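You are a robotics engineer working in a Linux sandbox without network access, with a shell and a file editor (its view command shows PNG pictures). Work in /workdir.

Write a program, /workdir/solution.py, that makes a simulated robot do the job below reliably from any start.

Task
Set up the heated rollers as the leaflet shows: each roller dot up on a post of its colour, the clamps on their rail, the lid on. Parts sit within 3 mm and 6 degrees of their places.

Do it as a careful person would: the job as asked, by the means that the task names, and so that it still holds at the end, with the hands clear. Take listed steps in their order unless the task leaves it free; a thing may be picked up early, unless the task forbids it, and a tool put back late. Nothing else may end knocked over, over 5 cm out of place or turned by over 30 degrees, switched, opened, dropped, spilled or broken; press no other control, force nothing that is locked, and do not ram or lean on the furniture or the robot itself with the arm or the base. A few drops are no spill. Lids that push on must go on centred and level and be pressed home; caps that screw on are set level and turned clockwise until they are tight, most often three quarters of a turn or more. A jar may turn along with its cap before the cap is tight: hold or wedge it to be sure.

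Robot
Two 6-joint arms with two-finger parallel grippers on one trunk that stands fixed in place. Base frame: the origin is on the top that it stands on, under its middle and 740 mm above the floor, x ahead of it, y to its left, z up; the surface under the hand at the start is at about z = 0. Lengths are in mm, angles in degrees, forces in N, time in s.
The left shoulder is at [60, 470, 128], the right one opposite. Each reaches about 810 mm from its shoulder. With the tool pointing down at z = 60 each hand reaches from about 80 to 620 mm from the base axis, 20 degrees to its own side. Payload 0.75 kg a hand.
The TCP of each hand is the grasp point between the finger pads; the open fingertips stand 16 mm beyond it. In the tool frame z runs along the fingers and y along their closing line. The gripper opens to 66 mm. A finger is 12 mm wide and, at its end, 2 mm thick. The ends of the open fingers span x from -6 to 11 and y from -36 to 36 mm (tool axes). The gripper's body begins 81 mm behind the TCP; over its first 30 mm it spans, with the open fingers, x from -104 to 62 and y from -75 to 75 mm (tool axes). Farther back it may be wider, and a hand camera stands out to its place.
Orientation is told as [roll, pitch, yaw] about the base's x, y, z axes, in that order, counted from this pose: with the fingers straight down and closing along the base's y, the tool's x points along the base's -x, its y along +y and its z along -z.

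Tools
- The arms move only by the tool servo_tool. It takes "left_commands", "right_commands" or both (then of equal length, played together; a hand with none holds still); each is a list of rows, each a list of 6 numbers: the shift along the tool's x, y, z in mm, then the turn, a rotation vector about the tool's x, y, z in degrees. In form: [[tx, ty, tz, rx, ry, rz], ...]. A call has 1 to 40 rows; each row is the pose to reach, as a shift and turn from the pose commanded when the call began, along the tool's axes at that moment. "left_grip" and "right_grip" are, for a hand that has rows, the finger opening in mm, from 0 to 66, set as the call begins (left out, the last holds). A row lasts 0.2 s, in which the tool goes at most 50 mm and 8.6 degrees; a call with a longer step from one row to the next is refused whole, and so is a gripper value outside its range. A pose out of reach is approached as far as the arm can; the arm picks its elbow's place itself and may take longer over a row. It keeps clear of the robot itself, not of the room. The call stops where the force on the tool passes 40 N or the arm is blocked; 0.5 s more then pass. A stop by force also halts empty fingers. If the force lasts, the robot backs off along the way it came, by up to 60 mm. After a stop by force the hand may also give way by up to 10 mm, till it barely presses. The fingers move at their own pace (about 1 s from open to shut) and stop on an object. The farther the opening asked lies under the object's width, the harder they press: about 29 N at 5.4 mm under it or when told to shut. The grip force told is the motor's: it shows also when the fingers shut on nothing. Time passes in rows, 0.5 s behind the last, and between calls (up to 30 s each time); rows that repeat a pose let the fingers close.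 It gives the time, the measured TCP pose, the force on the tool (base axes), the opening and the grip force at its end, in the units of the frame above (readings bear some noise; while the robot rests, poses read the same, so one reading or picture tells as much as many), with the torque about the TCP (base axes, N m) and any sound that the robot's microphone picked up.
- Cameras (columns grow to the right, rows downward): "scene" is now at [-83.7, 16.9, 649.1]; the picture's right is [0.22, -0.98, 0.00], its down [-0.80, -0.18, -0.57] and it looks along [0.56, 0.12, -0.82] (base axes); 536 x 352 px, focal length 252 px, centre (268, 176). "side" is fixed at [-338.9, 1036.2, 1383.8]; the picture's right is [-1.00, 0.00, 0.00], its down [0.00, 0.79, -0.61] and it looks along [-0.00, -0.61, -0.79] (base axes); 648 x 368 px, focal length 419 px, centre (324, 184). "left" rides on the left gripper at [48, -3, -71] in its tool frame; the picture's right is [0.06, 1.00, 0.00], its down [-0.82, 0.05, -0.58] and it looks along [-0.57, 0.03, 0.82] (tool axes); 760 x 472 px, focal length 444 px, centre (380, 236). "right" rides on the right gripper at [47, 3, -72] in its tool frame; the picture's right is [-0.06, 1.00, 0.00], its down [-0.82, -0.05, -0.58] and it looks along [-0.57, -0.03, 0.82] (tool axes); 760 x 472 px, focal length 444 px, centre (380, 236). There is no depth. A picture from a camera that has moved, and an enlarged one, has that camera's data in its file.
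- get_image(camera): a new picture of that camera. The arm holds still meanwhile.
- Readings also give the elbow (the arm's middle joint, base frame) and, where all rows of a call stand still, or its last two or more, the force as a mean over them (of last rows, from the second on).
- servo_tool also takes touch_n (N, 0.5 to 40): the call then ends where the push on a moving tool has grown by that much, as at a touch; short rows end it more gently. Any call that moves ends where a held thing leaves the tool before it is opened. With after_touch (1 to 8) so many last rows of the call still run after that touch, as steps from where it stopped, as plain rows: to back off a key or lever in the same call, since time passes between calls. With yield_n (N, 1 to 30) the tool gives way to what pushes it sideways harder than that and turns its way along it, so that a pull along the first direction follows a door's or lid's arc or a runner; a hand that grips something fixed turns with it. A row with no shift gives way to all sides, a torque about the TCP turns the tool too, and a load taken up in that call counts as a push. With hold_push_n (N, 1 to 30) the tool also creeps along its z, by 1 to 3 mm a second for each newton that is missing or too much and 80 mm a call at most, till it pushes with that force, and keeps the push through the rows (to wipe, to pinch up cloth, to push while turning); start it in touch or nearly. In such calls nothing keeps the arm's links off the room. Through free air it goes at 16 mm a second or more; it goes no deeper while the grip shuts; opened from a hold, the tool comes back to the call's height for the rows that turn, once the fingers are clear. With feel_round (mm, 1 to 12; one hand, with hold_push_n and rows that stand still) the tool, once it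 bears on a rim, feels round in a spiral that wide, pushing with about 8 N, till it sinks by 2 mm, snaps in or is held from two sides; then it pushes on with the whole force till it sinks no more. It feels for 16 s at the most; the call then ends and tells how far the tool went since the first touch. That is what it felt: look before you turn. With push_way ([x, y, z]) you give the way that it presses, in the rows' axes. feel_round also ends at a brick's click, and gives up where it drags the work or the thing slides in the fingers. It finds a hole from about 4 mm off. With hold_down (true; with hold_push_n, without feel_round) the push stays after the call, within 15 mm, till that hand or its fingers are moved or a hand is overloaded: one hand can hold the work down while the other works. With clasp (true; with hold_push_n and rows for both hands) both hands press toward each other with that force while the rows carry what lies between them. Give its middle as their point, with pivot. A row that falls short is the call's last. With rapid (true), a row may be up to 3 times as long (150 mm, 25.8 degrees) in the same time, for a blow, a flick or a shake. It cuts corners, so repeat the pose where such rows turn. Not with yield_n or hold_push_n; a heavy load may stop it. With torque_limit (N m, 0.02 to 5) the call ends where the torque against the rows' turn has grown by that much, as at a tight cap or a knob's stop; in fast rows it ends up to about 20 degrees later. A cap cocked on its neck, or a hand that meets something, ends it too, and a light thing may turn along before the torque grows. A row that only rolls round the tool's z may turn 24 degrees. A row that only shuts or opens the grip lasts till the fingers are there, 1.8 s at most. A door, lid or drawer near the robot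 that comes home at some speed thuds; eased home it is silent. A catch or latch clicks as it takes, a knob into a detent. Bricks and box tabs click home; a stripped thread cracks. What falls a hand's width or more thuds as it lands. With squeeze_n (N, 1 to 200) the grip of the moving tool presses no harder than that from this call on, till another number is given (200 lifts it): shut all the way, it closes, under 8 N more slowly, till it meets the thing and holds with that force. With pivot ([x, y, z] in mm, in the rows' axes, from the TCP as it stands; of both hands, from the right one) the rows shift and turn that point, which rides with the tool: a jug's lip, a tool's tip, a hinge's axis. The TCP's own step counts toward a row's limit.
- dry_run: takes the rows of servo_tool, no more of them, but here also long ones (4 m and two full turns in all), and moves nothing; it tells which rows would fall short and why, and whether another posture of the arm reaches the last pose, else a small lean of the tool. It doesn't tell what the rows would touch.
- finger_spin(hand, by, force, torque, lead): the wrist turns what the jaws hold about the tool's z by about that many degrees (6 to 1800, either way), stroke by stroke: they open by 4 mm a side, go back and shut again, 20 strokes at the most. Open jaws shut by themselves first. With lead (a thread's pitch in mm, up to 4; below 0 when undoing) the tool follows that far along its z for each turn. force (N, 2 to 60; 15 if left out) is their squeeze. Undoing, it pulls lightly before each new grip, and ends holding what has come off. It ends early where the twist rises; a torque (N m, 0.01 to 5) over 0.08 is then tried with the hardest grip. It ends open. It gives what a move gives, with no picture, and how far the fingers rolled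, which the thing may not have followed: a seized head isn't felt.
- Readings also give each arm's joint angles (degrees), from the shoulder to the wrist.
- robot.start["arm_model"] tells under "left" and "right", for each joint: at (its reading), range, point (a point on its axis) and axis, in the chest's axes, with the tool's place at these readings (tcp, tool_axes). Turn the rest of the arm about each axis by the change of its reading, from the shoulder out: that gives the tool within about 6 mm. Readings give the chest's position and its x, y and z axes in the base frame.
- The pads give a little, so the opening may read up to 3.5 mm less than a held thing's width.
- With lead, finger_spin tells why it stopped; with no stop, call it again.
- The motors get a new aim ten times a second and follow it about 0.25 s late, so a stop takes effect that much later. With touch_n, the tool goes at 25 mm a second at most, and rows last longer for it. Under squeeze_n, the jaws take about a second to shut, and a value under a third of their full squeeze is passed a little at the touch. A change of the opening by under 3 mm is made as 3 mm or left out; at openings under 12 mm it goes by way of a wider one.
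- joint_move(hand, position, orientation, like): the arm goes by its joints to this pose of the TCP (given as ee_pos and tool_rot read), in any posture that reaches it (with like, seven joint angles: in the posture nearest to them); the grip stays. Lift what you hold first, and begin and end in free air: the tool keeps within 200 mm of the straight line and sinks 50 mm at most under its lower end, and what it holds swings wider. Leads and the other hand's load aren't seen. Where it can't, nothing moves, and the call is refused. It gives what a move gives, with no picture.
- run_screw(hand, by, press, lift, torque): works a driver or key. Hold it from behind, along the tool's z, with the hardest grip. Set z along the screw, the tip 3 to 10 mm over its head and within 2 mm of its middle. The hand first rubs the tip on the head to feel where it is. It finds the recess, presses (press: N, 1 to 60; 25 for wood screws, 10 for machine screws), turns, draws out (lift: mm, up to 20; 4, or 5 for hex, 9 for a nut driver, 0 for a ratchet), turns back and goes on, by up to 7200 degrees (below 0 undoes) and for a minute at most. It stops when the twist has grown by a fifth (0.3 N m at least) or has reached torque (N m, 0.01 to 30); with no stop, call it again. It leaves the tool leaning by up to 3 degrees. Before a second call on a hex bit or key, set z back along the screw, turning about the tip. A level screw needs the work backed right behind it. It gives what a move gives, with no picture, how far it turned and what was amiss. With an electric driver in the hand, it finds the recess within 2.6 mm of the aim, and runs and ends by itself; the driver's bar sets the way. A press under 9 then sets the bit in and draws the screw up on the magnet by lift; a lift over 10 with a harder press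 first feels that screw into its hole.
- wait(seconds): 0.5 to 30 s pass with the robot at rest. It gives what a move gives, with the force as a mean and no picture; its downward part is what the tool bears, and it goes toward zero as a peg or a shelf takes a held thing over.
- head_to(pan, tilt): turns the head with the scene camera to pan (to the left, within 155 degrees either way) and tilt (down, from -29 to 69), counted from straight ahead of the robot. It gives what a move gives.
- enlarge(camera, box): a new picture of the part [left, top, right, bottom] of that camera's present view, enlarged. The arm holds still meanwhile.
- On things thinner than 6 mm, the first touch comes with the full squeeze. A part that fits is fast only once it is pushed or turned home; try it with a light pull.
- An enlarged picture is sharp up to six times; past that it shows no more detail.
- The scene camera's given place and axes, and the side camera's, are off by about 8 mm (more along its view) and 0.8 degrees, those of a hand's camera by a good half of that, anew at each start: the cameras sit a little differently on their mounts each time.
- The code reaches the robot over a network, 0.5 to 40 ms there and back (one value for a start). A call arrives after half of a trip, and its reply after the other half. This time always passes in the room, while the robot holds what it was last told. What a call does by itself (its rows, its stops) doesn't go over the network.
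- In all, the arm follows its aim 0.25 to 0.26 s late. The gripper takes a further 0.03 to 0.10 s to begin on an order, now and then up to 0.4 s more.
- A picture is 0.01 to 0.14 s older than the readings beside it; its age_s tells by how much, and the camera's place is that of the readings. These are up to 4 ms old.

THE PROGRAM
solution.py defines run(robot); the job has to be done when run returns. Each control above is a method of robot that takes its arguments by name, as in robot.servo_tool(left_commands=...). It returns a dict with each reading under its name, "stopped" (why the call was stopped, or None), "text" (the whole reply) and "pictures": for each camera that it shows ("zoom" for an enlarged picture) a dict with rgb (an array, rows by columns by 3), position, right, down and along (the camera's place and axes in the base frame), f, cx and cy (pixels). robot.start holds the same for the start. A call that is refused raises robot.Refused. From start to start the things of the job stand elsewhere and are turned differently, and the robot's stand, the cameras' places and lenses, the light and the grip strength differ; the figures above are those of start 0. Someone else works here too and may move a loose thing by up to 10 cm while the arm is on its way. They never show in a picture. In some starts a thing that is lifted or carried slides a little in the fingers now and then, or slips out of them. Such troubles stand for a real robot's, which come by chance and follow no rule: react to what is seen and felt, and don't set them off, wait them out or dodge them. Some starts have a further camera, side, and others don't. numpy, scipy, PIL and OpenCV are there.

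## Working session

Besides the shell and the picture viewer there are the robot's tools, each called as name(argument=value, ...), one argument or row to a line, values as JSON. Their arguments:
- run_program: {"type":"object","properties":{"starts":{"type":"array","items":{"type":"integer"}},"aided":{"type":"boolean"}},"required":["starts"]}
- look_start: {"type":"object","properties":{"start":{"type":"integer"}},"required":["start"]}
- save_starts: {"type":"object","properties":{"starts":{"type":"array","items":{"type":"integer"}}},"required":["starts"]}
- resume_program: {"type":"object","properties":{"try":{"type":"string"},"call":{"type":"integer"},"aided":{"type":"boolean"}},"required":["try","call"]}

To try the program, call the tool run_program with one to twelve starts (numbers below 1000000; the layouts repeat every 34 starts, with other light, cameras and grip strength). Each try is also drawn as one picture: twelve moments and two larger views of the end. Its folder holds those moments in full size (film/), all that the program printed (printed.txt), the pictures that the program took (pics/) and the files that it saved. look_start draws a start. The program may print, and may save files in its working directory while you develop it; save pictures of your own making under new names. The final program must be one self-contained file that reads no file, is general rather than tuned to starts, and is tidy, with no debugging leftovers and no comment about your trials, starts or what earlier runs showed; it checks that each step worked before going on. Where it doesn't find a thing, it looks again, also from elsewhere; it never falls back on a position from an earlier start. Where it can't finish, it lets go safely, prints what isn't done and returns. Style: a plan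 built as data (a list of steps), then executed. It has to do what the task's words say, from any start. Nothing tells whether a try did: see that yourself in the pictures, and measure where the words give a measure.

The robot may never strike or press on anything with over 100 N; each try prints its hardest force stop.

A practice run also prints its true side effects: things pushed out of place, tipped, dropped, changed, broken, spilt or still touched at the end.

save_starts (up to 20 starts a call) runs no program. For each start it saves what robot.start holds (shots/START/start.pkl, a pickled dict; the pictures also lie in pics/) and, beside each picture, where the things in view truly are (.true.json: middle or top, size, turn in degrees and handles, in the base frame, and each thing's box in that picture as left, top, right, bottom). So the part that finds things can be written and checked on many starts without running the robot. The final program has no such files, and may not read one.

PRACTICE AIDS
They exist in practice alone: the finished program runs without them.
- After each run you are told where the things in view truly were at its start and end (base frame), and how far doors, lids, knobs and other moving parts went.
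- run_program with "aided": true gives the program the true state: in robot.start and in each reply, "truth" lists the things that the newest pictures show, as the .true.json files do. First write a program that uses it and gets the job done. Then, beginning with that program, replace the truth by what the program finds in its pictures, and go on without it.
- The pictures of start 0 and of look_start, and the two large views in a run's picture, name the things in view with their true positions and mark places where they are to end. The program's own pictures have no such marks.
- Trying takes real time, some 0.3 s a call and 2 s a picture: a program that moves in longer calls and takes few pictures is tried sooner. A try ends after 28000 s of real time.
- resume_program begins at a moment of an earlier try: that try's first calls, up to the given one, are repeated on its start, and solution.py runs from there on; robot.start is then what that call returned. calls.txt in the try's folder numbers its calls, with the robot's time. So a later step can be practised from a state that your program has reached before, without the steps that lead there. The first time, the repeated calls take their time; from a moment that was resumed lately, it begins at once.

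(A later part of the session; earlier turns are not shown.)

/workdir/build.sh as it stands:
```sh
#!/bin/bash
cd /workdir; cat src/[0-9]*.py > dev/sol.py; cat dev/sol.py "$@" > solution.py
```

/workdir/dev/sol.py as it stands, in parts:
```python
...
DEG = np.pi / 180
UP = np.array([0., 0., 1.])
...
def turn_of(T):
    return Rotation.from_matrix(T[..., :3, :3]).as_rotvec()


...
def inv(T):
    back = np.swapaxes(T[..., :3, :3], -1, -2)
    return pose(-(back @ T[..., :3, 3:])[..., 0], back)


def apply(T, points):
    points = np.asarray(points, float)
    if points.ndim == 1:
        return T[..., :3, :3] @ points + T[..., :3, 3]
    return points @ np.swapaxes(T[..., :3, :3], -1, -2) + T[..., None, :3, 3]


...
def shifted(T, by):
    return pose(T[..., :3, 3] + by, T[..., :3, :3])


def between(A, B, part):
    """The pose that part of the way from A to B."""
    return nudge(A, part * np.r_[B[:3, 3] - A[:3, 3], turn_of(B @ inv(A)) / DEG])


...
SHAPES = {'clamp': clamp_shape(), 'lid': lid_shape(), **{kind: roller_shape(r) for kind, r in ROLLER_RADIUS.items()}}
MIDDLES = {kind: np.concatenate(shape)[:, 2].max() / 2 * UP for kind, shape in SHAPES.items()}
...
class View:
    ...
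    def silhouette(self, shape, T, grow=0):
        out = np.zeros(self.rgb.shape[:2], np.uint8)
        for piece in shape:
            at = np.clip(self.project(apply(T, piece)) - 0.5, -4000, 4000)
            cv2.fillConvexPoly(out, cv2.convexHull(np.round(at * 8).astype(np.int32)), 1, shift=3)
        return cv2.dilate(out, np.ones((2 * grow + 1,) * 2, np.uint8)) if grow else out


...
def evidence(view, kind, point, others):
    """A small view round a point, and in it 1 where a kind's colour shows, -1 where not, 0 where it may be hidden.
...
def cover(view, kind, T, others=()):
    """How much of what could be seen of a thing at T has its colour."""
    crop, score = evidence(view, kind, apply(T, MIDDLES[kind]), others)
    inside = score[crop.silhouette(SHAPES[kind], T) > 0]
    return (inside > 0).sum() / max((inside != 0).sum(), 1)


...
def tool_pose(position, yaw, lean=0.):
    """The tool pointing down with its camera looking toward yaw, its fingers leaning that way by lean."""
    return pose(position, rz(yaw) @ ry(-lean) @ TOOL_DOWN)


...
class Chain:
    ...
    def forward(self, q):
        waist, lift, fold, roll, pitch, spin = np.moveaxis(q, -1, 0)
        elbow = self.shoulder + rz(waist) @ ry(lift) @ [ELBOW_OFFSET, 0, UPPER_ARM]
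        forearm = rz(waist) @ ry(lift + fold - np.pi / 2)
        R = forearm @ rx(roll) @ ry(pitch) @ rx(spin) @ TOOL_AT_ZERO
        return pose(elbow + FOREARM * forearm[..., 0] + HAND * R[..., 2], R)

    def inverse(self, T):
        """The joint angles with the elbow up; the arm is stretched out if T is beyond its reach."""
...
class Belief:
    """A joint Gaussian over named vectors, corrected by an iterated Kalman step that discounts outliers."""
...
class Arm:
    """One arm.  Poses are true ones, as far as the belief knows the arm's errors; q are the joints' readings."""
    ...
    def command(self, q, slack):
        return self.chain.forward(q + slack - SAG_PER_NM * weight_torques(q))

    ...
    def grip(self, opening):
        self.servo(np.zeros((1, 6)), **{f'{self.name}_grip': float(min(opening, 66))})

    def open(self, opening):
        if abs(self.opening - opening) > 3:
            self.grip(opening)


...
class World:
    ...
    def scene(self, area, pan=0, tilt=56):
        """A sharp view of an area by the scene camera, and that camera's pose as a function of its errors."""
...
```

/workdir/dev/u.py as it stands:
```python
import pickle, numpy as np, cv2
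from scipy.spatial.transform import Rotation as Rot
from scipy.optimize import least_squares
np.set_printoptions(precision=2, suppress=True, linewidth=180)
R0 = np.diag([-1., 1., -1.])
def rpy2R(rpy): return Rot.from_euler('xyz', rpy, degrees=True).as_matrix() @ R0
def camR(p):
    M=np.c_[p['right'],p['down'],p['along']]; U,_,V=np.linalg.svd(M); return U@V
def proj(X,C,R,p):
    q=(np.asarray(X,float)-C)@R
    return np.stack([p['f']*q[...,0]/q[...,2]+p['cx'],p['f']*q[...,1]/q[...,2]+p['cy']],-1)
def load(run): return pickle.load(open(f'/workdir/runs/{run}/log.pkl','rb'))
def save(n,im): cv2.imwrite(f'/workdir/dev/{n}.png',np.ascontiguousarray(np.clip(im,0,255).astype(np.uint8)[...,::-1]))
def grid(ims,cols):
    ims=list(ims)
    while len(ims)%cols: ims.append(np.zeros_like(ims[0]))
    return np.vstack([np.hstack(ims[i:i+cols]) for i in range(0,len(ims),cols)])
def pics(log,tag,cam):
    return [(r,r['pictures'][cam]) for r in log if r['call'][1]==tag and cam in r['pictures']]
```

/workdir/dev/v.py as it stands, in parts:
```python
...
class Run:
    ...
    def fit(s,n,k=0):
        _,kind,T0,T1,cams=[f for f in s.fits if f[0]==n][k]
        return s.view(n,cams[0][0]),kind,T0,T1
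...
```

```bash
cd /workdir && cat dev/v.py dev/puts.py dev/ed.py dev/x1.py; ls runs; grep -n -B14 -A3 TROUBLE runs/012_start3/trace.txt | cut -c1-190 | head -120
```

```text
from sol import *
from u import save,grid
import pickle,glob,sys,json
np.set_printoptions(precision=1, suppress=True, linewidth=200)
class Run:
    def __init__(s,name):
        s.dir=glob.glob(f'/workdir/runs/{name}')[0]; s.log,s.fits=pickle.load(open(s.dir+'/log.pkl','rb'))[:2]
        files=[f for f in sorted(glob.glob(s.dir+'/pics/*.png'),key=lambda f:int(f.split('/')[-1].split('_')[0])) if not f.split('/')[-1].startswith('000')]
        calls=[i+1 for i,(n,k,r) in enumerate(s.log) if r['pictures']]
        assert len(files)==len(calls),(len(files),len(calls))
        s.file=dict(zip(calls,files)); s.gain={}
    def pic(s,n):
        cam,p=list(s.log[n-1][2]['pictures'].items())[0]
        return cam,dict(p,rgb=cv2.imread(s.file[n])[...,::-1].copy())
    def view(s,n,camera=None):
        cam,p=s.pic(n); cam='scene' if cam=='zoom' else cam
        if cam not in s.gain:
            j=json.load(open(f'{s.dir}/pics/000_{cam}.json')); j={k.lower():v for k,v in j.items()}
            st=[dict(q,rgb=None) for q in [p]][0]
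            s0=pickle.load(open(s.dir+'/gain.pkl','rb')) if glob.glob(s.dir+'/gain.pkl') else None
            if s0 and cam in s0: s.gain[cam]=s0[cam]
            else:
                s.gain[cam]=white_balance(pickle.load(open('/workdir/shots/%s/start.pkl'%s.dir.split('start')[-1],'rb'))['pictures'][cam])
        return View(p,camera_pose(p) if camera is None else camera,s.gain[cam])
    def fit(s,n,k=0):
        _,kind,T0,T1,cams=[f for f in s.fits if f[0]==n][k]
        return s.view(n,cams[0][0]),kind,T0,T1
def show(v,kind,Ts,half=None,size=380):
    T=Ts[-1]
    if half: v=v.crop(apply(T,MIDDLES[kind]),half)
    sc=size/v.size[1]
    im=cv2.resize(np.clip(v.rgb*1.2,0,255).astype(np.uint8),None,fx=sc,fy=sc,interpolation=cv2.INTER_CUBIC)
    for T,col in zip(Ts[::-1],((255,255,255),(0,80,255))):
        pts,n=outline(v,SHAPES[kind],T,4)
        for q in v.project(apply(T,pts)): cv2.circle(im,tuple(np.round(q*sc-.5).astype(int)),1,col,-1)
    for e in shape_edges(v,kind,Ts[-1],3): cv2.circle(im,tuple(np.round(e[3:5]*sc-.5).astype(int)),1,(255,0,0),-1)
    return im[:size,:size] if half else im
if __name__=='__main__':
    r=Run(sys.argv[1]); half=float(sys.argv[2]); ims=[]
    for n in map(int,sys.argv[3:]):
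        if any(f[0]==n for f in r.fits):
            v,kind,T0,T1=r.fit(n); ims.append(show(v,kind,[T0,T1],half))
        else:
            v=r.view(n); ims.append(cv2.resize(np.clip(v.rgb*1.2,0,255).astype(np.uint8),None,fx=380/v.size[1],fy=380/v.size[1]))
        cv2.putText(ims[-1],str(n),(5,20),0,.6,(255,255,0),2)
    w=max(i.shape[1] for i in ims); ims=[np.pad(i,((0,380-i.shape[0]),(0,w-i.shape[1]),(0,0))) for i in ims]
    save('g',grid(ims,min(len(ims),4 if half else 3)))
import re,sys,glob
for run in sys.argv[1:]:
    L=open(glob.glob(f'/workdir/runs/{run}')[0]+'/trace.txt').read().split('\n'); out=[];cur=None
    for l in L:
        if ' PUT ' in l: cur=[l.split()[0][1:]+' '+l.split('PUT')[1].strip()[2:6]+('T' if 'table' in l else '')+l.split('lean')[1]]; out.append(cur)
        elif 'PICK' in l or 'SURVEY' in l: cur=None
        elif cur is not None and l.startswith('['):
            if ' look ' in l: cur.append('H'+re.sub(r'\s+',' ',l.split(' H ')[1]))
            if ' glide ' in l: cur.append(re.sub(r'\s+',' ',l.split('glide ')[1][1:].split('rot')[0].replace(' miss ','')).replace('[ ','[').strip())
            if ' grip ' in l: cur.append('G')
            if 'TROUBLE' in l: cur.append('!'+l.split('TROUBLE')[1])
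    for c in out: print(' '.join(c))
def sub(path, old, new, count=1):
    path='/workdir/src/'+path
    s=open(path).read(); assert old in s, (path, old); open(path,'w').write(s.replace(old,new,count))
def between(path, start, end, new):
    """replace from start up to (not including) end"""
    path='/workdir/src/'+path
    s=open(path).read(); i=s.index(start); j=s.index(end,i+1) if end else len(s); open(path,'w').write(s[:i]+new+s[j:])
PLAN=PLAN[:4]
002_start0
003_start0
004_start13
004_start15
004_start3
005_start13
006_start0
006_start3
007_start0
008_start13
008_start15
008_start18
008_start3
008_start4
008_start5
008_start9
010_start13
010_start3
012_start3
012_start4
47-[50 77s]   look r marks 8 found 7 heater 7 res 0.1/0.3 jit [-0.1 -0.1 -0.  -0.  -0.  -0. ] H [331.1 -29.   -2.5]
48-[50 77s]   fit purple agree 224 d [ 0.8 -0.1 -0.4] [-0.3  0.1 -0. ] at [247.7 -18.7 157.6]
49-[51 79s]    glide r z165 miss [ 0.4 -0.2  2.5] rot [ 0.2 -0.2  0.1] F [1.9 5.1 1. ]
50-[52 79s]   look r marks 6 found 5 heater 5 res 0.1/0.2 jit [-0.1  0.1  0.1  0.  -0.  -0. ] H [331.1 -29.   -2.5]
51-[52 79s]   fit purple agree 218 d [-0.   0.   0.1] [ 0. -0. -0.] at [280.2  16.3 140.6]
52-[53 81s]    glide r z162 miss [ 0.3 -0.  -0.4] rot [-0.   0.2 -0. ] F [-1.2 -2.2 -0.5]
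53-[54 82s]    glide r z136 miss [-0.   0.   0.8] rot [ 0.1  0.2 -0.1] F [0.  0.8 1.1]
54-[55 84s]    glide r z106 miss [0.  0.4 0. ] rot [ 0.1 -0.1 -0.2] F [0.1 1.  2. ]
55-[56 85s]    grip 45.0 -> 44.8 0.1
56-[57 86s]    glide r z155 miss [ 1.2 -0.4 -1.3] rot [-0.2 -0.3  0.4] F [ 0.   0.1 -1.7]
57-[58 86s]   look r marks 7 found 6 heater 6 res 0.1/0.2 jit [-0.1  0.1  0.1  0.   0.   0.1] H [331.1 -29.1  -2.5]
58-[58 86s]  PICK ('purple', 0.0, 43.0) r at [ 450.2 -329.6    3.3] lean 10 w 33.0
59-[59 90s]   travel r [ 451.2 -329.3  112.6] lean 10 q [ 20.   8. 102.  -2.  59.   6.] miss [0.6 1.5 0.1]
60-[60 90s]   look r marks 2 found 1 heater 0 res 0.0/0.0 jit [ 0.1 -0.   0.  -0.  -0.  -0. ] H [331.1 -29.   -2.6]
61:[60 90s] TROUBLE a purple roller is not where it was
62-[61 92s]    glide r z183 miss [ 1.7 -1.1 -0.2] rot [-0.   0.2  0.2] F [ 0.5  0.2 -2.6]
63-[70 96s]   fit lid agree 103 d [-0.4 -0.5 -0. ] [ 0.   0.  -0.7] at [398.2 244.1  52.5]
64-[70 96s] SURVEY H [331.3 -29.1  -2.6] missing {} scene [ 2.3  6.  23.9  0.5  0.  -0.4] [('pink', array([ 177.1, -306.7,   15.5])), ('teal', array([ 221.3, -375.4,   12.4])), ('clamp', arr
--
94-[93 131s]    grip 0 -> 31.5 23.8
95-[94 133s]    glide r z142 miss [ 0.7 -1.6  1. ] rot [-0.1  0.4 -0.2] F [-0.9  0.  -2.6]
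96-[94 133s]  PUT ('purple', 53.0, 43.0) home [386.1  11.2 107.5] lean 20
97-[95 136s]   travel r [277.6 -40.5 172.5] lean 20 q [ 66.  12.  87. -10.  62.  28.] miss [ 3.6 -1.1  1.4]
98-[96 136s]   look r marks 7 found 5 heater 5 res 0.1/0.2 jit [-0.  -0.3 -0.2 -0.1 -0.   0. ] H [331.4 -29.2  -2.6]
99-[96 136s]   fit purple agree 235 d [-0.1 -0.1  0.7] [-0.1 -0.1 -0.1] at [281.5 -41.4 146.1]
100-[97 139s]    glide r z166 miss [-0.2 -0.  -2.8] rot [-0.1 -0.  -0.1] F [0.5 1.7 1.3]
101-[98 139s]   look r marks 2 found 0 heater 0 res 0.0/0.0 jit [0. 0. 0. 0. 0. 0.] H [331.4 -29.2  -2.6]
102-[98 139s]   fit purple agree 234 d [-0. -0.  0.] [-0.  -0.  -0.2] at [386.   11.5 135.2]
103-[99 141s]    glide r z137 miss [0.2 0.4 0.5] rot [ 0.1 -0.1  0.1] F [-0.3  0.2  1.3]
104-[100 142s]    glide r z106 miss [0.3 0.1 0.9] rot [ 0.1  0.1 -0.1] F [ 0.6 -0.5  1.7]
105-[101 143s]    grip 45.0 -> 44.5 0.0
106-[102 145s]    glide r z153 miss [1.2 1.6 1.3] rot [ 0.4 -0.2  0.3] F [-0.6  0.2 -1.5]
107-[103 145s]   look r marks 2 found 0 heater 0 res 0.0/0.0 jit [0. 0. 0. 0. 0. 0.] H [331.4 -29.2  -2.6]
108:[103 145s] TROUBLE a purple part does not sit in its place
109-[104 147s]    glide r z225 miss [-0.  -0.9  0.8] rot [ 0.3 -0.   0.1] F [-5.4 -6.2 -3.5]
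110-[113 152s]   fit lid agree 106 d [-0.3 -0.3  0. ] [ 0.   0.  -0.7] at [398.5 244.   52.5]
111-[113 152s] SURVEY H [331.5 -29.2  -2.6] missing {} scene [ 2.4  6.1 24.1  0.5  0.  -0.4] [('pink', array([ 177.3, -306.7,   15.4])), ('teal', array([ 221.4, -375.3,   12.4])), ('clamp', 
--
226-[207 323s]   look r marks 4 found 3 heater 2 res 0.0/0.1 jit [-0.  -0.   0.1  0.  -0.   0. ] H [336.5 -32.3  -3.2]
227-[207 323s]  PICK ('teal', -110.05, -38.9) r at [ 336.5 -183.8    3.8] lean 0 w 21.0
228-[208 325s]    glide r z91 miss [-0.5 -0.4  1.4] rot [ 0.1 -0.2  0. ] F [0.7 0.5 1.9]
229-[209 327s]    glide r z63 miss [ 0.1 -1.2 -0.6] rot [-0.1  0.3  0.1] F [-0.1  1.5  1.6]
230-[210 328s]    grip 0 -> 19.8 23.8
231-[211 330s]    glide r z141 miss [-0.5 -1.2  1.1] rot [0.  0.2 0.1] F [ 0.3  0.3 -2.8]
232-[211 330s]  PUT ('teal', -110.05, -38.9) home [225.2 -63.  105.7] lean 0
233-[212 332s]   travel r [225.2 -63.  185.7] lean 0 q [68. 16. 76. -1. 88. -4.] miss [ 0.6 -0.2  2.6]
234-[213 332s]   look r marks 7 found 6 heater 6 res 0.1/0.1 jit [ 0.  -0.1 -0.  -0.  -0.  -0. ] H [336.5 -32.3  -3.2]
235-[213 332s]   fit teal agree 167 d [-0.  -0.1 -0.2] [ 0.5 -0.4  0. ] at [224.5 -65.1 161.1]
236-[213 332s]   fit teal agree 172 d [ 0.1 -0.1 -0.5] [  0.6 -12.2   0.1] at [224.5 -65.1 160.9]
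237-[213 332s]   fit teal agree 167 d [-0.  -0.1 -0.2] [ 0.6 11.6  0.1] at [224.5 -65.1 161.1]
238-[213 332s]   fit teal agree 88 d [-1.8 -0.5 -1.5] [ -0.8 -12.3   0.2] at [223.5 -70.3 160.6]
239-[213 332s]   fit teal agree 22 d [-1.6 -0.3  6.7] [0.1 2.3 0. ] at [226.2 -60.7 168.5]
240:[213 332s] TROUBLE the teal part is not seen in the hand
241-[214 334s]    glide r z258 miss [ 0.9 -0.5  1.8] rot [ 0.3 -0.2  0. ] F [-3.1 -5.2 -2.8]
242-[223 340s]   fit lid agree 104 d [-0.4 -0.4 -0. ] [ 0.   0.  -1.4] at [406.8 240.1  52.5]
243-[223 340s] SURVEY H [336.6 -32.4  -3.2] missing {} scene [ 1.4  2.2 27.4  0.6  0.3  0.1] [('teal', array([ 525.2, -711. ,    2. ])), ('clamp', array([ 337. , -381.7,    2. ])), ('clamp',
244-[223 340s]  PUT ('teal', -110.05, -38.9) home [225.2 -63.  105.7] lean 0
245-[224 347s]   travel r [225.2 -63.  185.7] lean 0 q [68. 16. 75. -1. 88. -3.] miss [0.2 1.9 2.7]
246-[225 347s]   look r marks 7 found 6 heater 6 res 0.1/0.1 jit [ 0.   0.1 -0.   0.  -0.   0. ] H [336.6 -32.3  -3.2]
247-[225 347s]   fit teal agree 170 d [ 0.  -0.2 -0.3] [ 0.5 -0.4 -0. ] at [224.6 -62.8 161.4]
248-[225 347s]   fit teal agree 170 d [ 0.1 -0.2 -0.5] [  0.5 -12.1   0.1] at [224.6 -62.8 161.2]
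249-[225 347s]   fit teal agree 169 d [ 0.1 -0.2 -0.3] [ 0.5 11.4  0.1] at [224.6 -62.7 161.5]
250-[225 347s]   fit teal agree 56 d [-2.4 -0.2 -0.4] [ -1.8 -12.2   0.5] at [223.4 -68.7 162.2]
251-[225 347s]   fit teal agree 23 d [-3.  -0.2  8.8] [0.  1.4 0. ] at [225.8 -59.6 171.1]
252:[225 347s] TROUBLE the teal part is not seen in the hand
253-[226 350s]    glide r z259 miss [ 0.7 -0.3 -0.7] rot [ 0.  -0.   0.1] F [-2.  -4.6 -3.1]
254-[235 355s]   fit lid agree 106 d [-0.1 -0.5  0. ] [ 0.1  0.1 -1.2] at [407.1 240.   52.5]
255-[235 355s] SURVEY H [336.6 -32.3  -3.2] missing {} scene [ 1.3  2.3 27.5  0.6  0.3  0.1] [('teal', array([ 525.1, -712.1,    2. ])), ('clamp', array([ 337.1, -381.7,    2. ])), ('clamp',
256-[235 355s]  PUT ('teal', -110.05, -38.9) home [225.2 -63.  105.7] lean 0
257-[236 362s]   travel r [225.2 -63.  185.7] lean 0 q [68. 16. 76. -1. 88. -3.] miss [0.4 0.2 0.7]
258-[237 362s]   look r marks 7 found 6 heater 6 res 0.1/0.1 jit [-0.   0.  -0.1 -0.   0.   0. ] H [336.6 -32.3  -3.2]
259-[237 362s]   fit teal agree 161 d [ 0.  -0.2 -0.2] [ 0.4 -0.6  0. ] at [224.8 -64.5 159.6]
260-[237 362s]   fit teal agree 172 d [ 0.  -0.2 -0.4] [  0.4 -12.3   0.1] at [224.8 -64.6 159.4]
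261-[237 362s]   fit teal agree 163 d [ 0.  -0.2 -0.2] [ 0.4 11.5  0.1] at [224.9 -64.5 159.5]
262-[237 362s]   fit teal agree 87 d [-1.9 -0.5 -1.3] [ -0.9 -12.8   0.3] at [223.9 -69.8 159.3]
263-[237 362s]   fit teal agree 23 d [-2.4 -0.2  8.5] [0.1 0.1 0. ] at [226.3 -60.4 168.9]
264:[237 362s] TROUBLE the teal part is not seen in the hand
265-Traceback (most recent call last):
266-  File "solution.py", line 1662, in run
267-    try: _run(REC)
```

```bash
cd /workdir && ./build.sh dev/dbg.py && cd dev && python v.py 012_start3 0 60 98 103 213 207 96
```

```text
(no output)
```

View /workdir/dev/g.png

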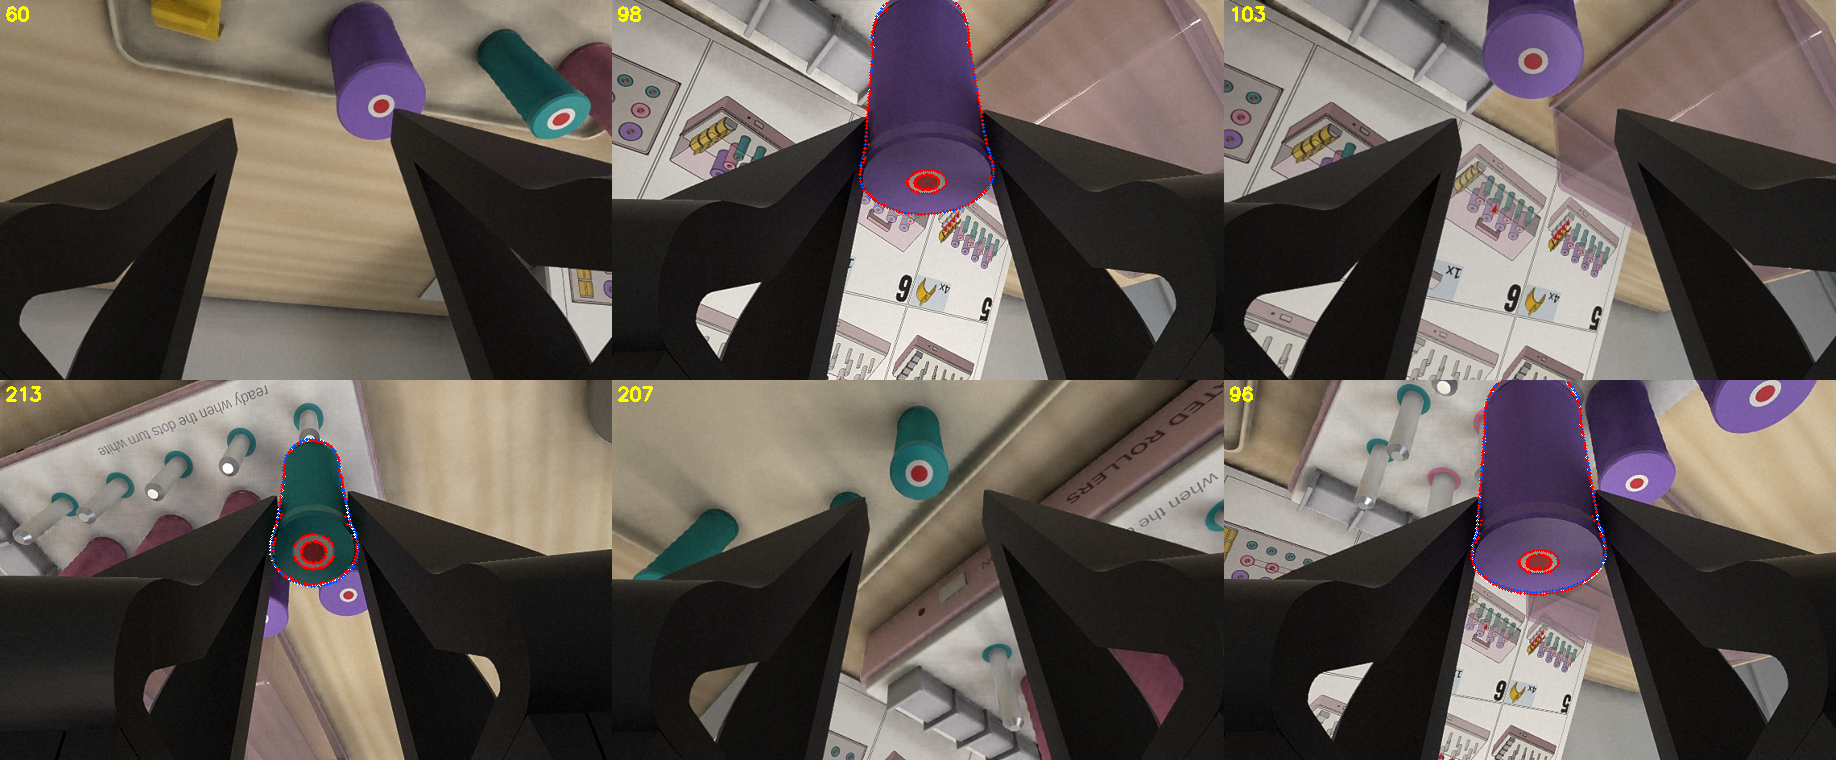

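```bash
cd /workdir/dev && sed -n 62,70p ../runs/012_start3/trace.txt | cut -c1-170; grep -n "PICK" ../runs/012_start3/trace.txt | cut -c1-110 | head -12; python -c "
from v import *
import json
t=json.load(open(glob.glob('/workdir/shots/3/pics/*scene.true.json')[0]))
for x in (t if isinstance(t,list) else t['things']): print({k:v for k,v in x.items() if k!='box'})
r=Run('012_start3')
v,kind,T0,T1=r.fit(213)
print(cover(v,kind,T1))
crop,score=evidence(v,kind,apply(T1,MIDDLES[kind]),())
sil=crop.silhouette(SHAPES[kind],T1)
save('g',np.concatenate([cv2.resize(np.clip(crop.rgb*2,0,255).astype(np.uint8),(400,400)),cv2.resize(np.dstack([(score+1)*127,sil*255,sil*0]).astype(np.uint8),(400,400),interpolation=0)],1))
print(crop.rgb[45:75:4,50])
"
```

```text
[61 92s]    glide r z183 miss [ 1.7 -1.1 -0.2] rot [-0.   0.2  0.2] F [ 0.5  0.2 -2.6]
[70 96s]   fit lid agree 103 d [-0.4 -0.5 -0. ] [ 0.   0.  -0.7] at [398.2 244.1  52.5]
[70 96s] SURVEY H [331.3 -29.1  -2.6] missing {} scene [ 2.3  6.  23.9  0.5  0.  -0.4] [('pink', array([ 177.1, -306.7,   15.5])), ('teal', array([ 221.3, -375.4,   12.4]
[70 96s]  PICK ('purple', 0.0, 43.0) r at [ 458.7 -300.7    2. ] lean 10 w 33.0
[71 101s]   travel r [ 459.6 -300.2  111.3] lean 10 q [22. 12. 98.  0. 60. -7.] miss [-0.2 -1.1  0.4]
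[72 101s]   look r marks 1 found 1 heater 0 res 0.0/0.0 jit [ 0. -0. -0. -0. -0. -0.] H [331.3 -29.1  -2.6]
[72 101s]  PICK ('purple', 0.0, 43.0) r at [ 458.  -299.5    2.5] lean 10 w 33.0
[73 103s]    glide r z90 miss [ 0.6  1.2 -0.2] rot [ 0.  -0.1  0.2] F [ 0.3 -0.4  1.3]
[74 104s]    glide r z62 miss [-0.9  1.6  0.6] rot [ 0.3 -0.1  0.5] F [0.3 1.7 1.5]
3:[10 4s]  PICK ('purple', -106.0, 43.0) r at [ 270.  -182.3    2. ] lean 0 w 33.0
19:[28 45s]  PICK ('purple', -106.0, 43.0) r at [ 274.6 -181.1    3.9] lean 0 w 33.0
36:[41 62s]  PICK ('purple', -53.0, 43.0) r at [ 333.7 -280.6    3.6] lean 10 w 33.0
39:[43 66s]  PICK ('purple', -53.0, 43.0) r at [ 333.9 -280.6    3.6] lean 10 w 33.0
58:[58 86s]  PICK ('purple', 0.0, 43.0) r at [ 450.2 -329.6    3.3] lean 10 w 33.0
65:[70 96s]  PICK ('purple', 0.0, 43.0) r at [ 458.7 -300.7    2. ] lean 10 w 33.0
68:[72 101s]  PICK ('purple', 0.0, 43.0) r at [ 458.  -299.5    2.5] lean 10 w 33.0
88:[88 124s]  PICK ('purple', 53.0, 43.0) r at [ 392.8 -230.7    2. ] lean 20 w 33.0
91:[90 127s]  PICK ('purple', 53.0, 43.0) r at [ 392.  -229.7    2.6] lean 20 w 33.0
112:[113 152s]  PICK ('pink', -106.0, 1.0) r at [ 393.2 -280.9    2. ] lean 0 w 27.0
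116:[116 159s]  PICK ('pink', -106.0, 1.0) r at [ 392.4 -280.1    2.4] lean 0 w 27.0
134:[130 178s]  PICK ('pink', -53.0, 1.0) r at [ 334.7 -231.4    2. ] lean 0 w 27.0
{'name': 'roller heater', 'centre': [339.0, -35.0, 47.0], 'size': [286.0, 148.0, 94.0], 'yaw': -3.0, 'tilt': 0, 'foot_top_z': [0.0, 94.0]}
{'name': 'large purple hair roller', 'centre': [281.0, -185.0, 35.0], 'size': [33.0, 33.0, 62.0], 'yaw': 90.0, 'tilt': 0, 'foot_top_z': [4.0, 66.0]}
{'name': 'large purple hair roller', 'centre': [397.0, -235.0, 35.0], 'size': [33.0, 33.0, 62.0], 'yaw': 90.0, 'tilt': 0, 'foot_top_z': [4.0, 66.0]}
{'name': 'large purple hair roller', 'centre': [339.0, -285.0, 35.0], 'size': [33.0, 33.0, 62.0], 'yaw': 90.0, 'tilt': 0, 'foot_top_z': [4.0, 66.0]}
{'name': 'large purple hair roller', 'centre': [455.0, -335.0, 35.0], 'size': [33.0, 33.0, 62.0], 'yaw': 90.0, 'tilt': 0, 'foot_top_z': [4.0, 66.0]}
{'name': 'medium pink hair roller', 'centre': [455.0, -185.0, 35.0], 'size': [27.0, 27.0, 62.0], 'yaw': 90.0, 'tilt': 0, 'foot_top_z': [4.0, 66.0]}
{'name': 'medium pink hair roller', 'centre': [339.0, -235.0, 35.0], 'size': [27.0, 27.0, 62.0], 'yaw': 90.0, 'tilt': 0, 'foot_top_z': [4.0, 66.0]}
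{'name': 'medium pink hair roller', 'centre': [397.0, -285.0, 35.0], 'size': [27.0, 27.0, 62.0], 'yaw': 90.0, 'tilt': 0, 'foot_top_z': [4.0, 66.0]}
{'name': 'medium pink hair roller', 'centre': [187.0, -281.0, 13.0], 'size': [27.0, 27.0, 62.0], 'yaw': -3.0, 'tilt': 89, 'foot_top_z': [-4.0, 31.0]}
{'name': 'small teal hair roller', 'centre': [339.0, -185.0, 35.0], 'size': [21.0, 21.0, 62.0], 'yaw': 90.0, 'tilt': 0, 'foot_top_z': [4.0, 66.0]}
{'name': 'small teal hair roller', 'centre': [455.0, -235.0, 35.0], 'size': [21.0, 21.0, 62.0], 'yaw': 90.0, 'tilt': 0, 'foot_top_z': [4.0, 66.0]}
{'name': 'small teal hair roller', 'centre': [201.0, -361.0, 10.0], 'size': [21.0, 21.0, 62.0], 'yaw': 53.0, 'tilt': 89, 'foot_top_z': [-3.0, 24.0]}
{'name': 'small teal hair roller', 'centre': [397.0, -335.0, 35.0], 'size': [21.0, 21.0, 62.0], 'yaw': 90.0, 'tilt': 0, 'foot_top_z': [4.0, 66.0]}
{'name': 'small teal hair roller', 'centre': [397.0, -185.0, 35.0], 'size': [21.0, 21.0, 62.0], 'yaw': 90.0, 'tilt': 0, 'foot_top_z': [4.0, 66.0]}
{'name': 'yellow roller clamp', 'centre': [266.0, -251.0, 23.0], 'size': [30.0, 26.0, 38.0], 'yaw': -105.0, 'tilt': 0, 'foot_top_z': [4.0, 42.0]}
{'name': 'yellow roller clamp', 'centre': [339.0, -383.0, 23.0], 'size': [30.0, 26.0, 38.0], 'yaw': -15.0, 'tilt': 0, 'foot_top_z': [4.0, 42.0]}
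0.7281420765027322
[[ 21.3  63.1  58.8]
 [ 20.2  60.5  57.2]
 [ 21.5  54.6  53.3]
 [ 17.8  53.8  53.7]
 [ 73.1  43.7  42.6]
 [ 72.1  22.1  23.9]
 [ 28.5  61.2  60.7]
 [159.6 145.3 120.2]]
```

View /workdir/dev/g.png

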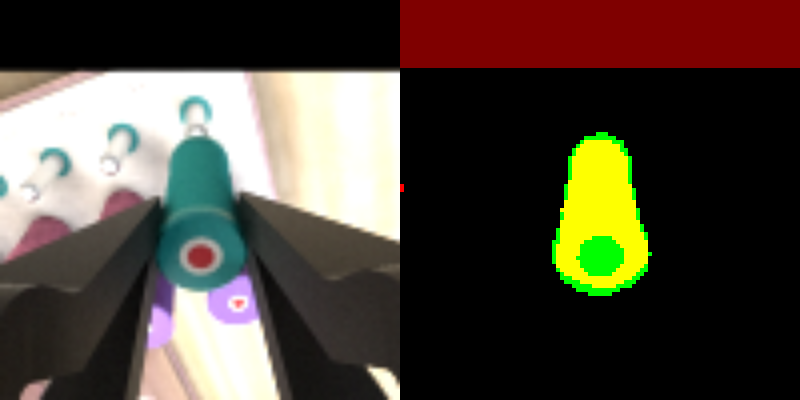

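```bash
cd /workdir && grep -n -B9 -A2 TROUBLE runs/012_start4/trace.txt | cut -c1-170 | tail -62
```

```text
10-[17 31s]   travel r [204.2  86.3 186.2] lean 20 q [ 80.  36.  46. -12.  84.  51.] miss [-3.2 -0.9 -3.3]
11-[18 31s]   look r marks 7 found 7 heater 7 res 0.1/0.2 jit [-0.1  0.1 -0.   0.   0.  -0. ] H [294.5 137.7  19.4]
12-[20 38s]   travel r [228.1  90.4 196.4] lean 30 q [  78.   28.   60.  -15.   66. -142.] miss [ 2.4 -0.5  3.2]
13-[21 38s]   look r marks 10 found 10 heater 10 res 0.1/0.2 jit [-0.1 -0.1  0.1 -0.   0.  -0.1] H [294.5 137.7  19.4]
14-[23 48s]   travel r [ 384.4 -259.6  259.6] lean 20 q [ 25.  15.  66.  17. 113.  45.] miss [ 1.8 -0.9  0.9]
15-[24 48s]   look r marks 10 found 10 heater 0 res 0.0/0.0 jit [ 0.1  0.  -0.   0.  -0.   0. ] H [294.6 137.9  19.2]
16-[25 51s]   travel r [ 438.2 -330.5  111.1] lean 30 q [ 21.  -4. 124.  -3.  30.  11.] miss [-0.5  0.8 -0.8]
17-[26 52s]    grip 45.0 -> 45.0 0.1
18-[27 52s]   look r marks 2 found 1 heater 0 res 0.0/0.0 jit [ 0. -0. -0. -0.  0. -0.] H [294.7 137.9  19.2]
19:[27 52s] TROUBLE a purple roller is not where it was
20-[28 54s]    glide r z180 miss [0.5 0.  3. ] rot [ 0.1  0.1 -0.2] F [ 1.1  1.8 -2.3]
21-[35 57s]   fit lid agree 107 d [-1.2  1.7  0.1] [ 0.1 -0.1 -3.2] at [439.5 399.5  52.6]
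--
354-[308 509s]   look r marks 1 found 1 heater 0 res 0.0/0.0 jit [-0.  0.  0.  0.  0. -0.] H [294.8 135.5  19.2]
355-[308 509s]  PICK ('teal', 56.95, -38.9) r at [ 133.3 -371.3    1.4] lean 30 w 21.0
356-[309 512s]    glide r z86 miss [-1.1  1.3 12.2] rot [-0.1  0.1 -0.2] F [ 0.3 -0.5  1.9]
357-[310 513s]    glide r z86 miss [-1.1  1.3 12.2] rot [-0.1  0.1 -0.2] F [0.  0.  0.5]
358-[311 514s]    glide r z86 miss [-1.1  1.3 12.2] rot [-0.1  0.1 -0.2] F [ 0.8 -0.4  1.2]
359-[312 515s]    glide r z86 miss [-1.1  1.3 12.2] rot [-0.1  0.1 -0.2] F [ 1.7 -0.1  1.3]
360-[313 516s]    glide r z58 miss [-1.1  1.3 40.2] rot [-0.1  0.1 -0.2] F [ 1.3 -0.8  1.8]
361-[314 516s]    glide r z58 miss [-1.1  1.3 40.2] rot [-0.1  0.1 -0.2] F [-0.2 -0.1  1.4]
362-[315 517s]    glide r z58 miss [-1.1  1.3 40.2] rot [-0.1  0.1 -0.2] F [ 0.7 -0.2  1.4]
363:[315 517s] TROUBLE the fingers do not get down round a teal part
364-[316 519s]    glide r z168 miss [ 32.8  29.5 134.1] rot [ 1.1  0.9 -5.7] F [-1.8 -1.4 -2.1]
365-[323 522s]   fit lid agree 112 d [-0.9  1.2  0.1] [ 0.  -0.  -3.2] at [440.3 396.9  52.6]
366-[323 522s] SURVEY H [294.8 135.5  19.2] missing {} scene [  6.   -1.3 -10.3   0.1   0.4   0.6] [('clamp', array([ 456.5, -382.2,    2. ])), ('clamp', array([ 340.9, -
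367-[323 522s]  PICK ('teal', 56.95, -38.9) r at [ 132.6 -369.6    2. ] lean 30 w 21.0
368-[324 529s]   travel r [ 139.8 -371.5  108.3] lean 30 q [ 29.  -7. 146.  30.  64.  27.] miss [ 14.9  51.9 -72.6]
369-[325 529s]   look r marks 0 found 0 heater 0 res 0.0/0.0 jit [0. 0. 0. 0. 0. 0.] H [294.8 135.5  19.2]
370:[325 529s] TROUBLE a teal roller is not where it was
371-[326 531s]    glide r z105 miss [-1.   0.2 -0.8] rot [0.1 0.7 0.4] F [ 0.5  0.5 -3.5]
372-[333 535s]   fit lid agree 109 d [-1.2  1.7  0.1] [ 0.1 -0.1 -3.2] at [440.  396.8  52.6]
--
376-[335 541s]   look r marks 1 found 1 heater 0 res 0.0/0.0 jit [-0.  0. -0.  0.  0. -0.] H [294.8 135.5  19.2]
377-[335 541s]  PICK ('teal', 56.95, -38.9) r at [ 133.5 -371.3    1.3] lean 30 w 21.0
378-[336 544s]    glide r z86 miss [-1.1  0.7 14. ] rot [-0.1  0.3 -0.3] F [0.3 0.9 0.6]
379-[337 545s]    glide r z86 miss [-1.3  0.6 13.9] rot [-0.1  0.3 -0.2] F [-0.5  0.7  1.4]
380-[338 546s]    glide r z86 miss [-1.3  0.6 13.9] rot [-0.1  0.3 -0.2] F [-0.6  1.4  2.2]
381-[339 547s]    glide r z86 miss [-0.6 -0.4 13.2] rot [-0.1  0.4 -0.2] F [ 0.7 -0.2  1.8]
382-[340 548s]    glide r z58 miss [-0.6 -0.4 41.2] rot [-0.1  0.4 -0.2] F [-0.1  0.3  1. ]
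383-[341 548s]    glide r z58 miss [-0.6 -0.4 41.2] rot [-0.1  0.4 -0.2] F [0.4 0.3 1.1]
384-[342 549s]    glide r z58 miss [-0.6 -0.4 41.2] rot [-0.1  0.4 -0.2] F [0.3 0.4 1.4]
385:[342 549s] TROUBLE the fingers do not get down round a teal part
386-Traceback (most recent call last):
387-  File "solution.py", line 1662, in run
```

```bash
cd /workdir/dev && python -c "
from v import *
r=Run('012_start4')
for n in (309,310,313,316,324):
    k,a,rep=r.log[n-1]
    print(n,len(a['right_commands']),rep['text'][:900].replace('\n',' | '));print()
"; sed -n 350,354p ../runs/012_start4/trace.txt | cut -c1-170; python -c "
import pickle
s=pickle.load(open('/workdir/shots/4/start.pkl','rb'));print(s['arm_model']['right'])"
```

```text
309 4 time_s: 512.4 | left_ee_pos: [319.4, 467.3, 281.4] | left_tool_rot: [5.3, 0.2, -3.5] | left_force: [0.2, -0.2, -1.9] | left_torque: [-0.05, -0.04, -0.08] | left_gripper_width: 38.6 | left_grasp_force: 0.0 | left_joint angles: [4.6, -18.0, 0.0, 98.7, -5.3, 99.6, 0.2] | left_elbow: [24.0, 472.9, 431.9] | right_ee_pos: [134.3, -361.0, 99.0] | right_tool_rot: [3.1, 30.2, 13.5] | right_force: [0.3, -0.5, 1.9] | right_torque: [0.01, 0.06, 0.01] | right_gripper_width: 32.9 | right_grasp_force: 0.1 | right_joint angles: [34.9, -19.0, 0.0, 141.1, 13.6, 85.4, 17.7] | right_elbow: [26.0, -494.0, 430.9] | right hand out of reach, approached as far as the arm can: row 2 (row 2: the arm would meet the robot's body; short by 6.0 mm and 0.0 degrees) | right joints allow a turn about the tool's z of: [150.0, -10.0] | chest position: [0.1, 0.1, 128.0] | chest axes: [[1.0, 0.0, 0.0], [0.0, 1.0, 0.0], [0.0, 0.0, 1.0]] | head pan, tilt: [0.0, 56.1]

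310 4 time_s: 513.1 | left_ee_pos: [319.4, 467.3, 281.4] | left_tool_rot: [5.3, 0.2, -3.5] | left_force: [0.0, 0.6, -1.9] | left_torque: [-0.05, -0.06, -0.05] | left_gripper_width: 38.6 | left_grasp_force: 0.0 | left_joint angles: [4.6, -18.0, 0.0, 98.7, -5.3, 99.6, 0.2] | left_elbow: [24.0, 472.9, 431.9] | right_ee_pos: [134.3, -361.0, 99.0] | right_tool_rot: [3.1, 30.2, 13.5] | right_force: [0.0, 0.0, 0.5] | right_torque: [-0.01, 0.07, 0.01] | right_gripper_width: 32.9 | right_grasp_force: 0.1 | right_joint angles: [34.9, -18.9, 0.0, 141.1, 13.6, 85.4, 17.7] | right_elbow: [26.0, -494.0, 430.9] | right hand out of reach, approached as far as the arm can: row 1 (row 1: the arm would meet the robot's body; short by 3.0 mm and 0.0 degrees) | right joints allow a turn about the tool's z of: [150.0, -10.0] | chest position: [0.1, 0.1, 128.0] | chest axes: [[1.0, 0.0, 0.0], [0.0, 1.0, 0.0], [0.0, 0.0, 1.0]] | head pan, tilt: [0.0, 56.1]

313 6 time_s: 515.6 | left_ee_pos: [319.4, 467.3, 281.4] | left_tool_rot: [5.3, 0.2, -3.5] | left_force: [0.7, -0.2, -1.0] | left_torque: [-0.01, -0.06, -0.05] | left_gripper_width: 38.6 | left_grasp_force: 0.0 | left_joint angles: [4.6, -18.0, 0.0, 98.7, -5.3, 99.6, 0.2] | left_elbow: [24.0, 472.9, 431.9] | right_ee_pos: [134.3, -361.0, 99.0] | right_tool_rot: [3.1, 30.2, 13.5] | right_force: [1.3, -0.8, 1.8] | right_torque: [-0.01, 0.04, -0.03] | right_gripper_width: 32.9 | right_grasp_force: 0.1 | right_joint angles: [34.9, -18.9, 0.0, 141.1, 13.6, 85.4, 17.7] | right_elbow: [26.0, -494.0, 430.9] | right hand out of reach, approached as far as the arm can: row 1 (row 1: the arm would meet the robot's body; short by 5.0 mm and 0.0 degrees) | right joints allow a turn about the tool's z of: [150.0, -10.0] | chest position: [0.1, 0.1, 128.0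] | chest axes: [[1.0, 0.0, 0.0], [0.0, 1.0, 0.0], [0.0, 0.0, 1.0]] | head pan, tilt: [0.0, 56.1

316 9 time_s: 519.4 | left_ee_pos: [319.4, 467.3, 281.4] | left_tool_rot: [5.3, 0.2, -3.5] | left_force: [0.2, -0.1, -2.0] | left_torque: [-0.03, -0.02, -0.05] | left_gripper_width: 38.6 | left_grasp_force: 0.0 | left_joint angles: [4.6, -18.0, 0.0, 98.7, -5.3, 99.6, 0.2] | left_elbow: [24.0, 472.9, 431.9] | right_ee_pos: [167.2, -334.5, 304.2] | right_tool_rot: [5.2, 31.2, 11.0] | right_force: [-1.8, -1.4, -2.1] | right_torque: [0.03, -0.04, 0.03] | right_gripper_width: 32.9 | right_grasp_force: 0.0 | right_joint angles: [33.0, -19.5, 0.0, 101.1, 19.6, 124.4, 30.8] | right_elbow: [22.9, -494.0, 431.0] | right joints allow a turn about the tool's z of: [140.0, -200.0] | chest position: [0.1, 0.1, 128.0] | chest axes: [[1.0, 0.0, 0.0], [0.0, 1.0, 0.0], [0.0, 0.0, 1.0]] | head pan, tilt: [0.0, 56.1]

324 13 time_s: 528.9 | left_ee_pos: [319.4, 467.4, 281.4] | left_tool_rot: [5.3, 0.2, -3.5] | left_force: [0.0, -0.3, -1.5] | left_torque: [0.0, -0.04, -0.08] | left_gripper_width: 38.6 | left_grasp_force: 0.0 | left_joint angles: [4.6, -18.0, 0.0, 98.7, -5.3, 99.6, 0.2] | left_elbow: [24.0, 472.9, 431.9] | right_ee_pos: [154.7, -313.4, 38.6] | right_tool_rot: [6.6, 32.4, -14.3] | right_force: [0.5, 0.0, 0.8] | right_torque: [-0.04, 0.07, 0.0] | right_gripper_width: 32.9 | right_grasp_force: 0.1 | right_joint angles: [29.3, -6.7, 0.0, 145.8, 30.1, 64.3, 26.6] | right_elbow: [81.1, -458.0, 433.1] | right joints allow a turn about the tool's z of: [150.0, -200.0] | chest position: [0.1, 0.1, 128.0] | chest axes: [[1.0, 0.0, 0.0], [0.0, 1.0, 0.0], [0.0, 0.0, 1.0]] | head pan, tilt: [0.0, 56.1]

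[305 503s]    glide r z149 miss [-1.   1.   6.9] rot [0.1 0.3 0.6] F [ 0.  -1.4 -0.3]
[306 503s]   look r marks 3 found 3 heater 3 res 0.5/1.7 jit [ 0.3 -0.6  0.4 -0.  -0.   0.2] H [294.8 135.4  19.2]
[306 503s]  PICK ('teal', 56.95, -38.9) r at [ 132.6 -369.6    2. ] lean 30 w 21.0
[307 509s]   travel r [ 139.8 -367.7  108.3] lean 30 q [ 34. -20. 140.  14.  88.  17.] miss [ 0.5 -1.3 -0.7]
[308 509s]   look r marks 1 found 1 heater 0 res 0.0/0.0 jit [-0.  0.  0.  0.  0. -0.] H [294.8 135.5  19.2]
{'at': [0.33, -3.76, 0.0, 99.44, -0.12, 85.43, 0.3], 'range': [[-175.0, 175.0], [-104.0, 70.0], [0.0, 0.0], [2.0, 178.0], [-175.0, 175.0], [-105.0, 126.0], [-175.0, 175.0]], 'point': [[60.0, -470.0, -48.0], [60.0, -470.0, 0.0], [60.0, -470.0, 0.0], [99.8, -469.8, 303.3], [298.8, -468.6, 283.5], [398.3, -468.1, 273.6], [396.3, -468.3, 168.9]], 'axis': [[0.0, 0.0, 1.0], [-0.0057, 1.0, 0.0], [0.0, 0.0, 0.0], [-0.0057, 1.0, 0.0], [0.9951, 0.0057, -0.099], [-0.0059, 1.0, -0.0022], [-0.0194, -0.0023, -0.9998]], 'slides': [False, False, False, False, False, False, False], 'tcp': [394.5, -468.5, 73.9], 'tool_axes': [[-0.9998, 0.0001, 0.0186], [0.0, 1.0, -0.0023], [-0.0186, -0.0023, -0.9998]]}
```

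```bash
cd /workdir && cat > dev/probe.py <<'E'

import pickle
def run(robot):
    b=Belief(); arm=Arm(robot,'right',b)
    arm.grip(33)
    S=arm.chain.shoulder; out=[]
    start=arm.command(arm.q,arm.slack)
    az=50*DEG; rad=np.array([np.cos(az),np.sin(az),0])
    for z in (25,55,110,170):
        for yaw in range(0,360,45):
            for lean in (-45,-30,-15,0,15,30,45):
                far=tool_pose(S*(1,1,0)+rad*290+z*UP,az+yaw*DEG,lean*DEG)
                near=shifted(far,-rad*230)
                q=arm.chain.inverse(far)
                if (q<arm.limits[:,0]).any() or (q>arm.limits[:,1]).any(): continue
                path=arm.chain.forward(arm.q+np.linspace(0,1,9)[1:,None]*(q-arm.q))
                poses=np.r_[path,[between(far,near,p) for p in np.linspace(0,1,24)[1:]]]
                rows=inv(start)@poses
                rows=np.c_[rows[:,:3,3],turn_of(rows)/DEG]
                try: r=robot.dry_run(right_commands=np.round(rows,3).tolist()); t=r['text']
                except robot.Refused as e: t='REFUSED '+str(e); r={}
                out.append((z,yaw,lean,t,{k:v for k,v in r.items() if k not in('text','pictures')}))
    pickle.dump(out,open('probe.pkl','wb'))
    print(out[0][3:])
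E
./build.sh dev/probe.py; python - <<'E'
import json,glob,numpy as np
for n in range(20):
    t=json.load(open(glob.glob(f'/workdir/shots/{n}/pics/*scene.true.json')[0])); t=t if isinstance(t,list) else t['things']
    d=sorted((round(np.hypot(x['centre'][0]-60,x['centre'][1]+470)),x['name'].split()[1],x['tilt']) for x in t)
    print(n,d[:2],end='; ')
E
```

```text
0 [(162, 'teal', 0), (218, 'pink', 0)]; 1 [(139, 'pink', 0), (222, 'roller', 0)]; 2 [(135, 'teal', 0), (262, 'roller', 0)]; 3 [(178, 'teal', 89), (228, 'pink', 89)]; 4 [(123, 'teal', 0), (258, 'roller', 8)]; 5 [(160, 'roller', 0), (232, 'teal', 0)]; 6 [(178, 'roller', 0), (253, 'pink', 0)]; 7 [(231, 'pink', 0), (284, 'teal', 0)]; 8 [(153, 'pink', 0), (180, 'roller', 0)]; 9 [(138, 'pink', 0), (243, 'teal', 0)]; 10 [(157, 'pink', 0), (277, 'roller', 0)]; 11 [(181, 'pink', 0), (242, 'roller', 0)]; 12 [(147, 'pink', 0), (236, 'roller', 0)]; 13 [(162, 'roller', 0), (168, 'teal', 0)]; 14 [(162, 'teal', 0), (250, 'roller', 0)]; 15 [(169, 'teal', 89), (274, 'roller', 0)]; 16 [(198, 'pink', 0), (238, 'roller', 0)]; 17 [(199, 'pink', 0), (284, 'roller', 0)]; 18 [(169, 'roller', 0), (243, 'teal', 0)]; 19 [(191, 'roller', 0), (218, 'teal', 0)]; 
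```

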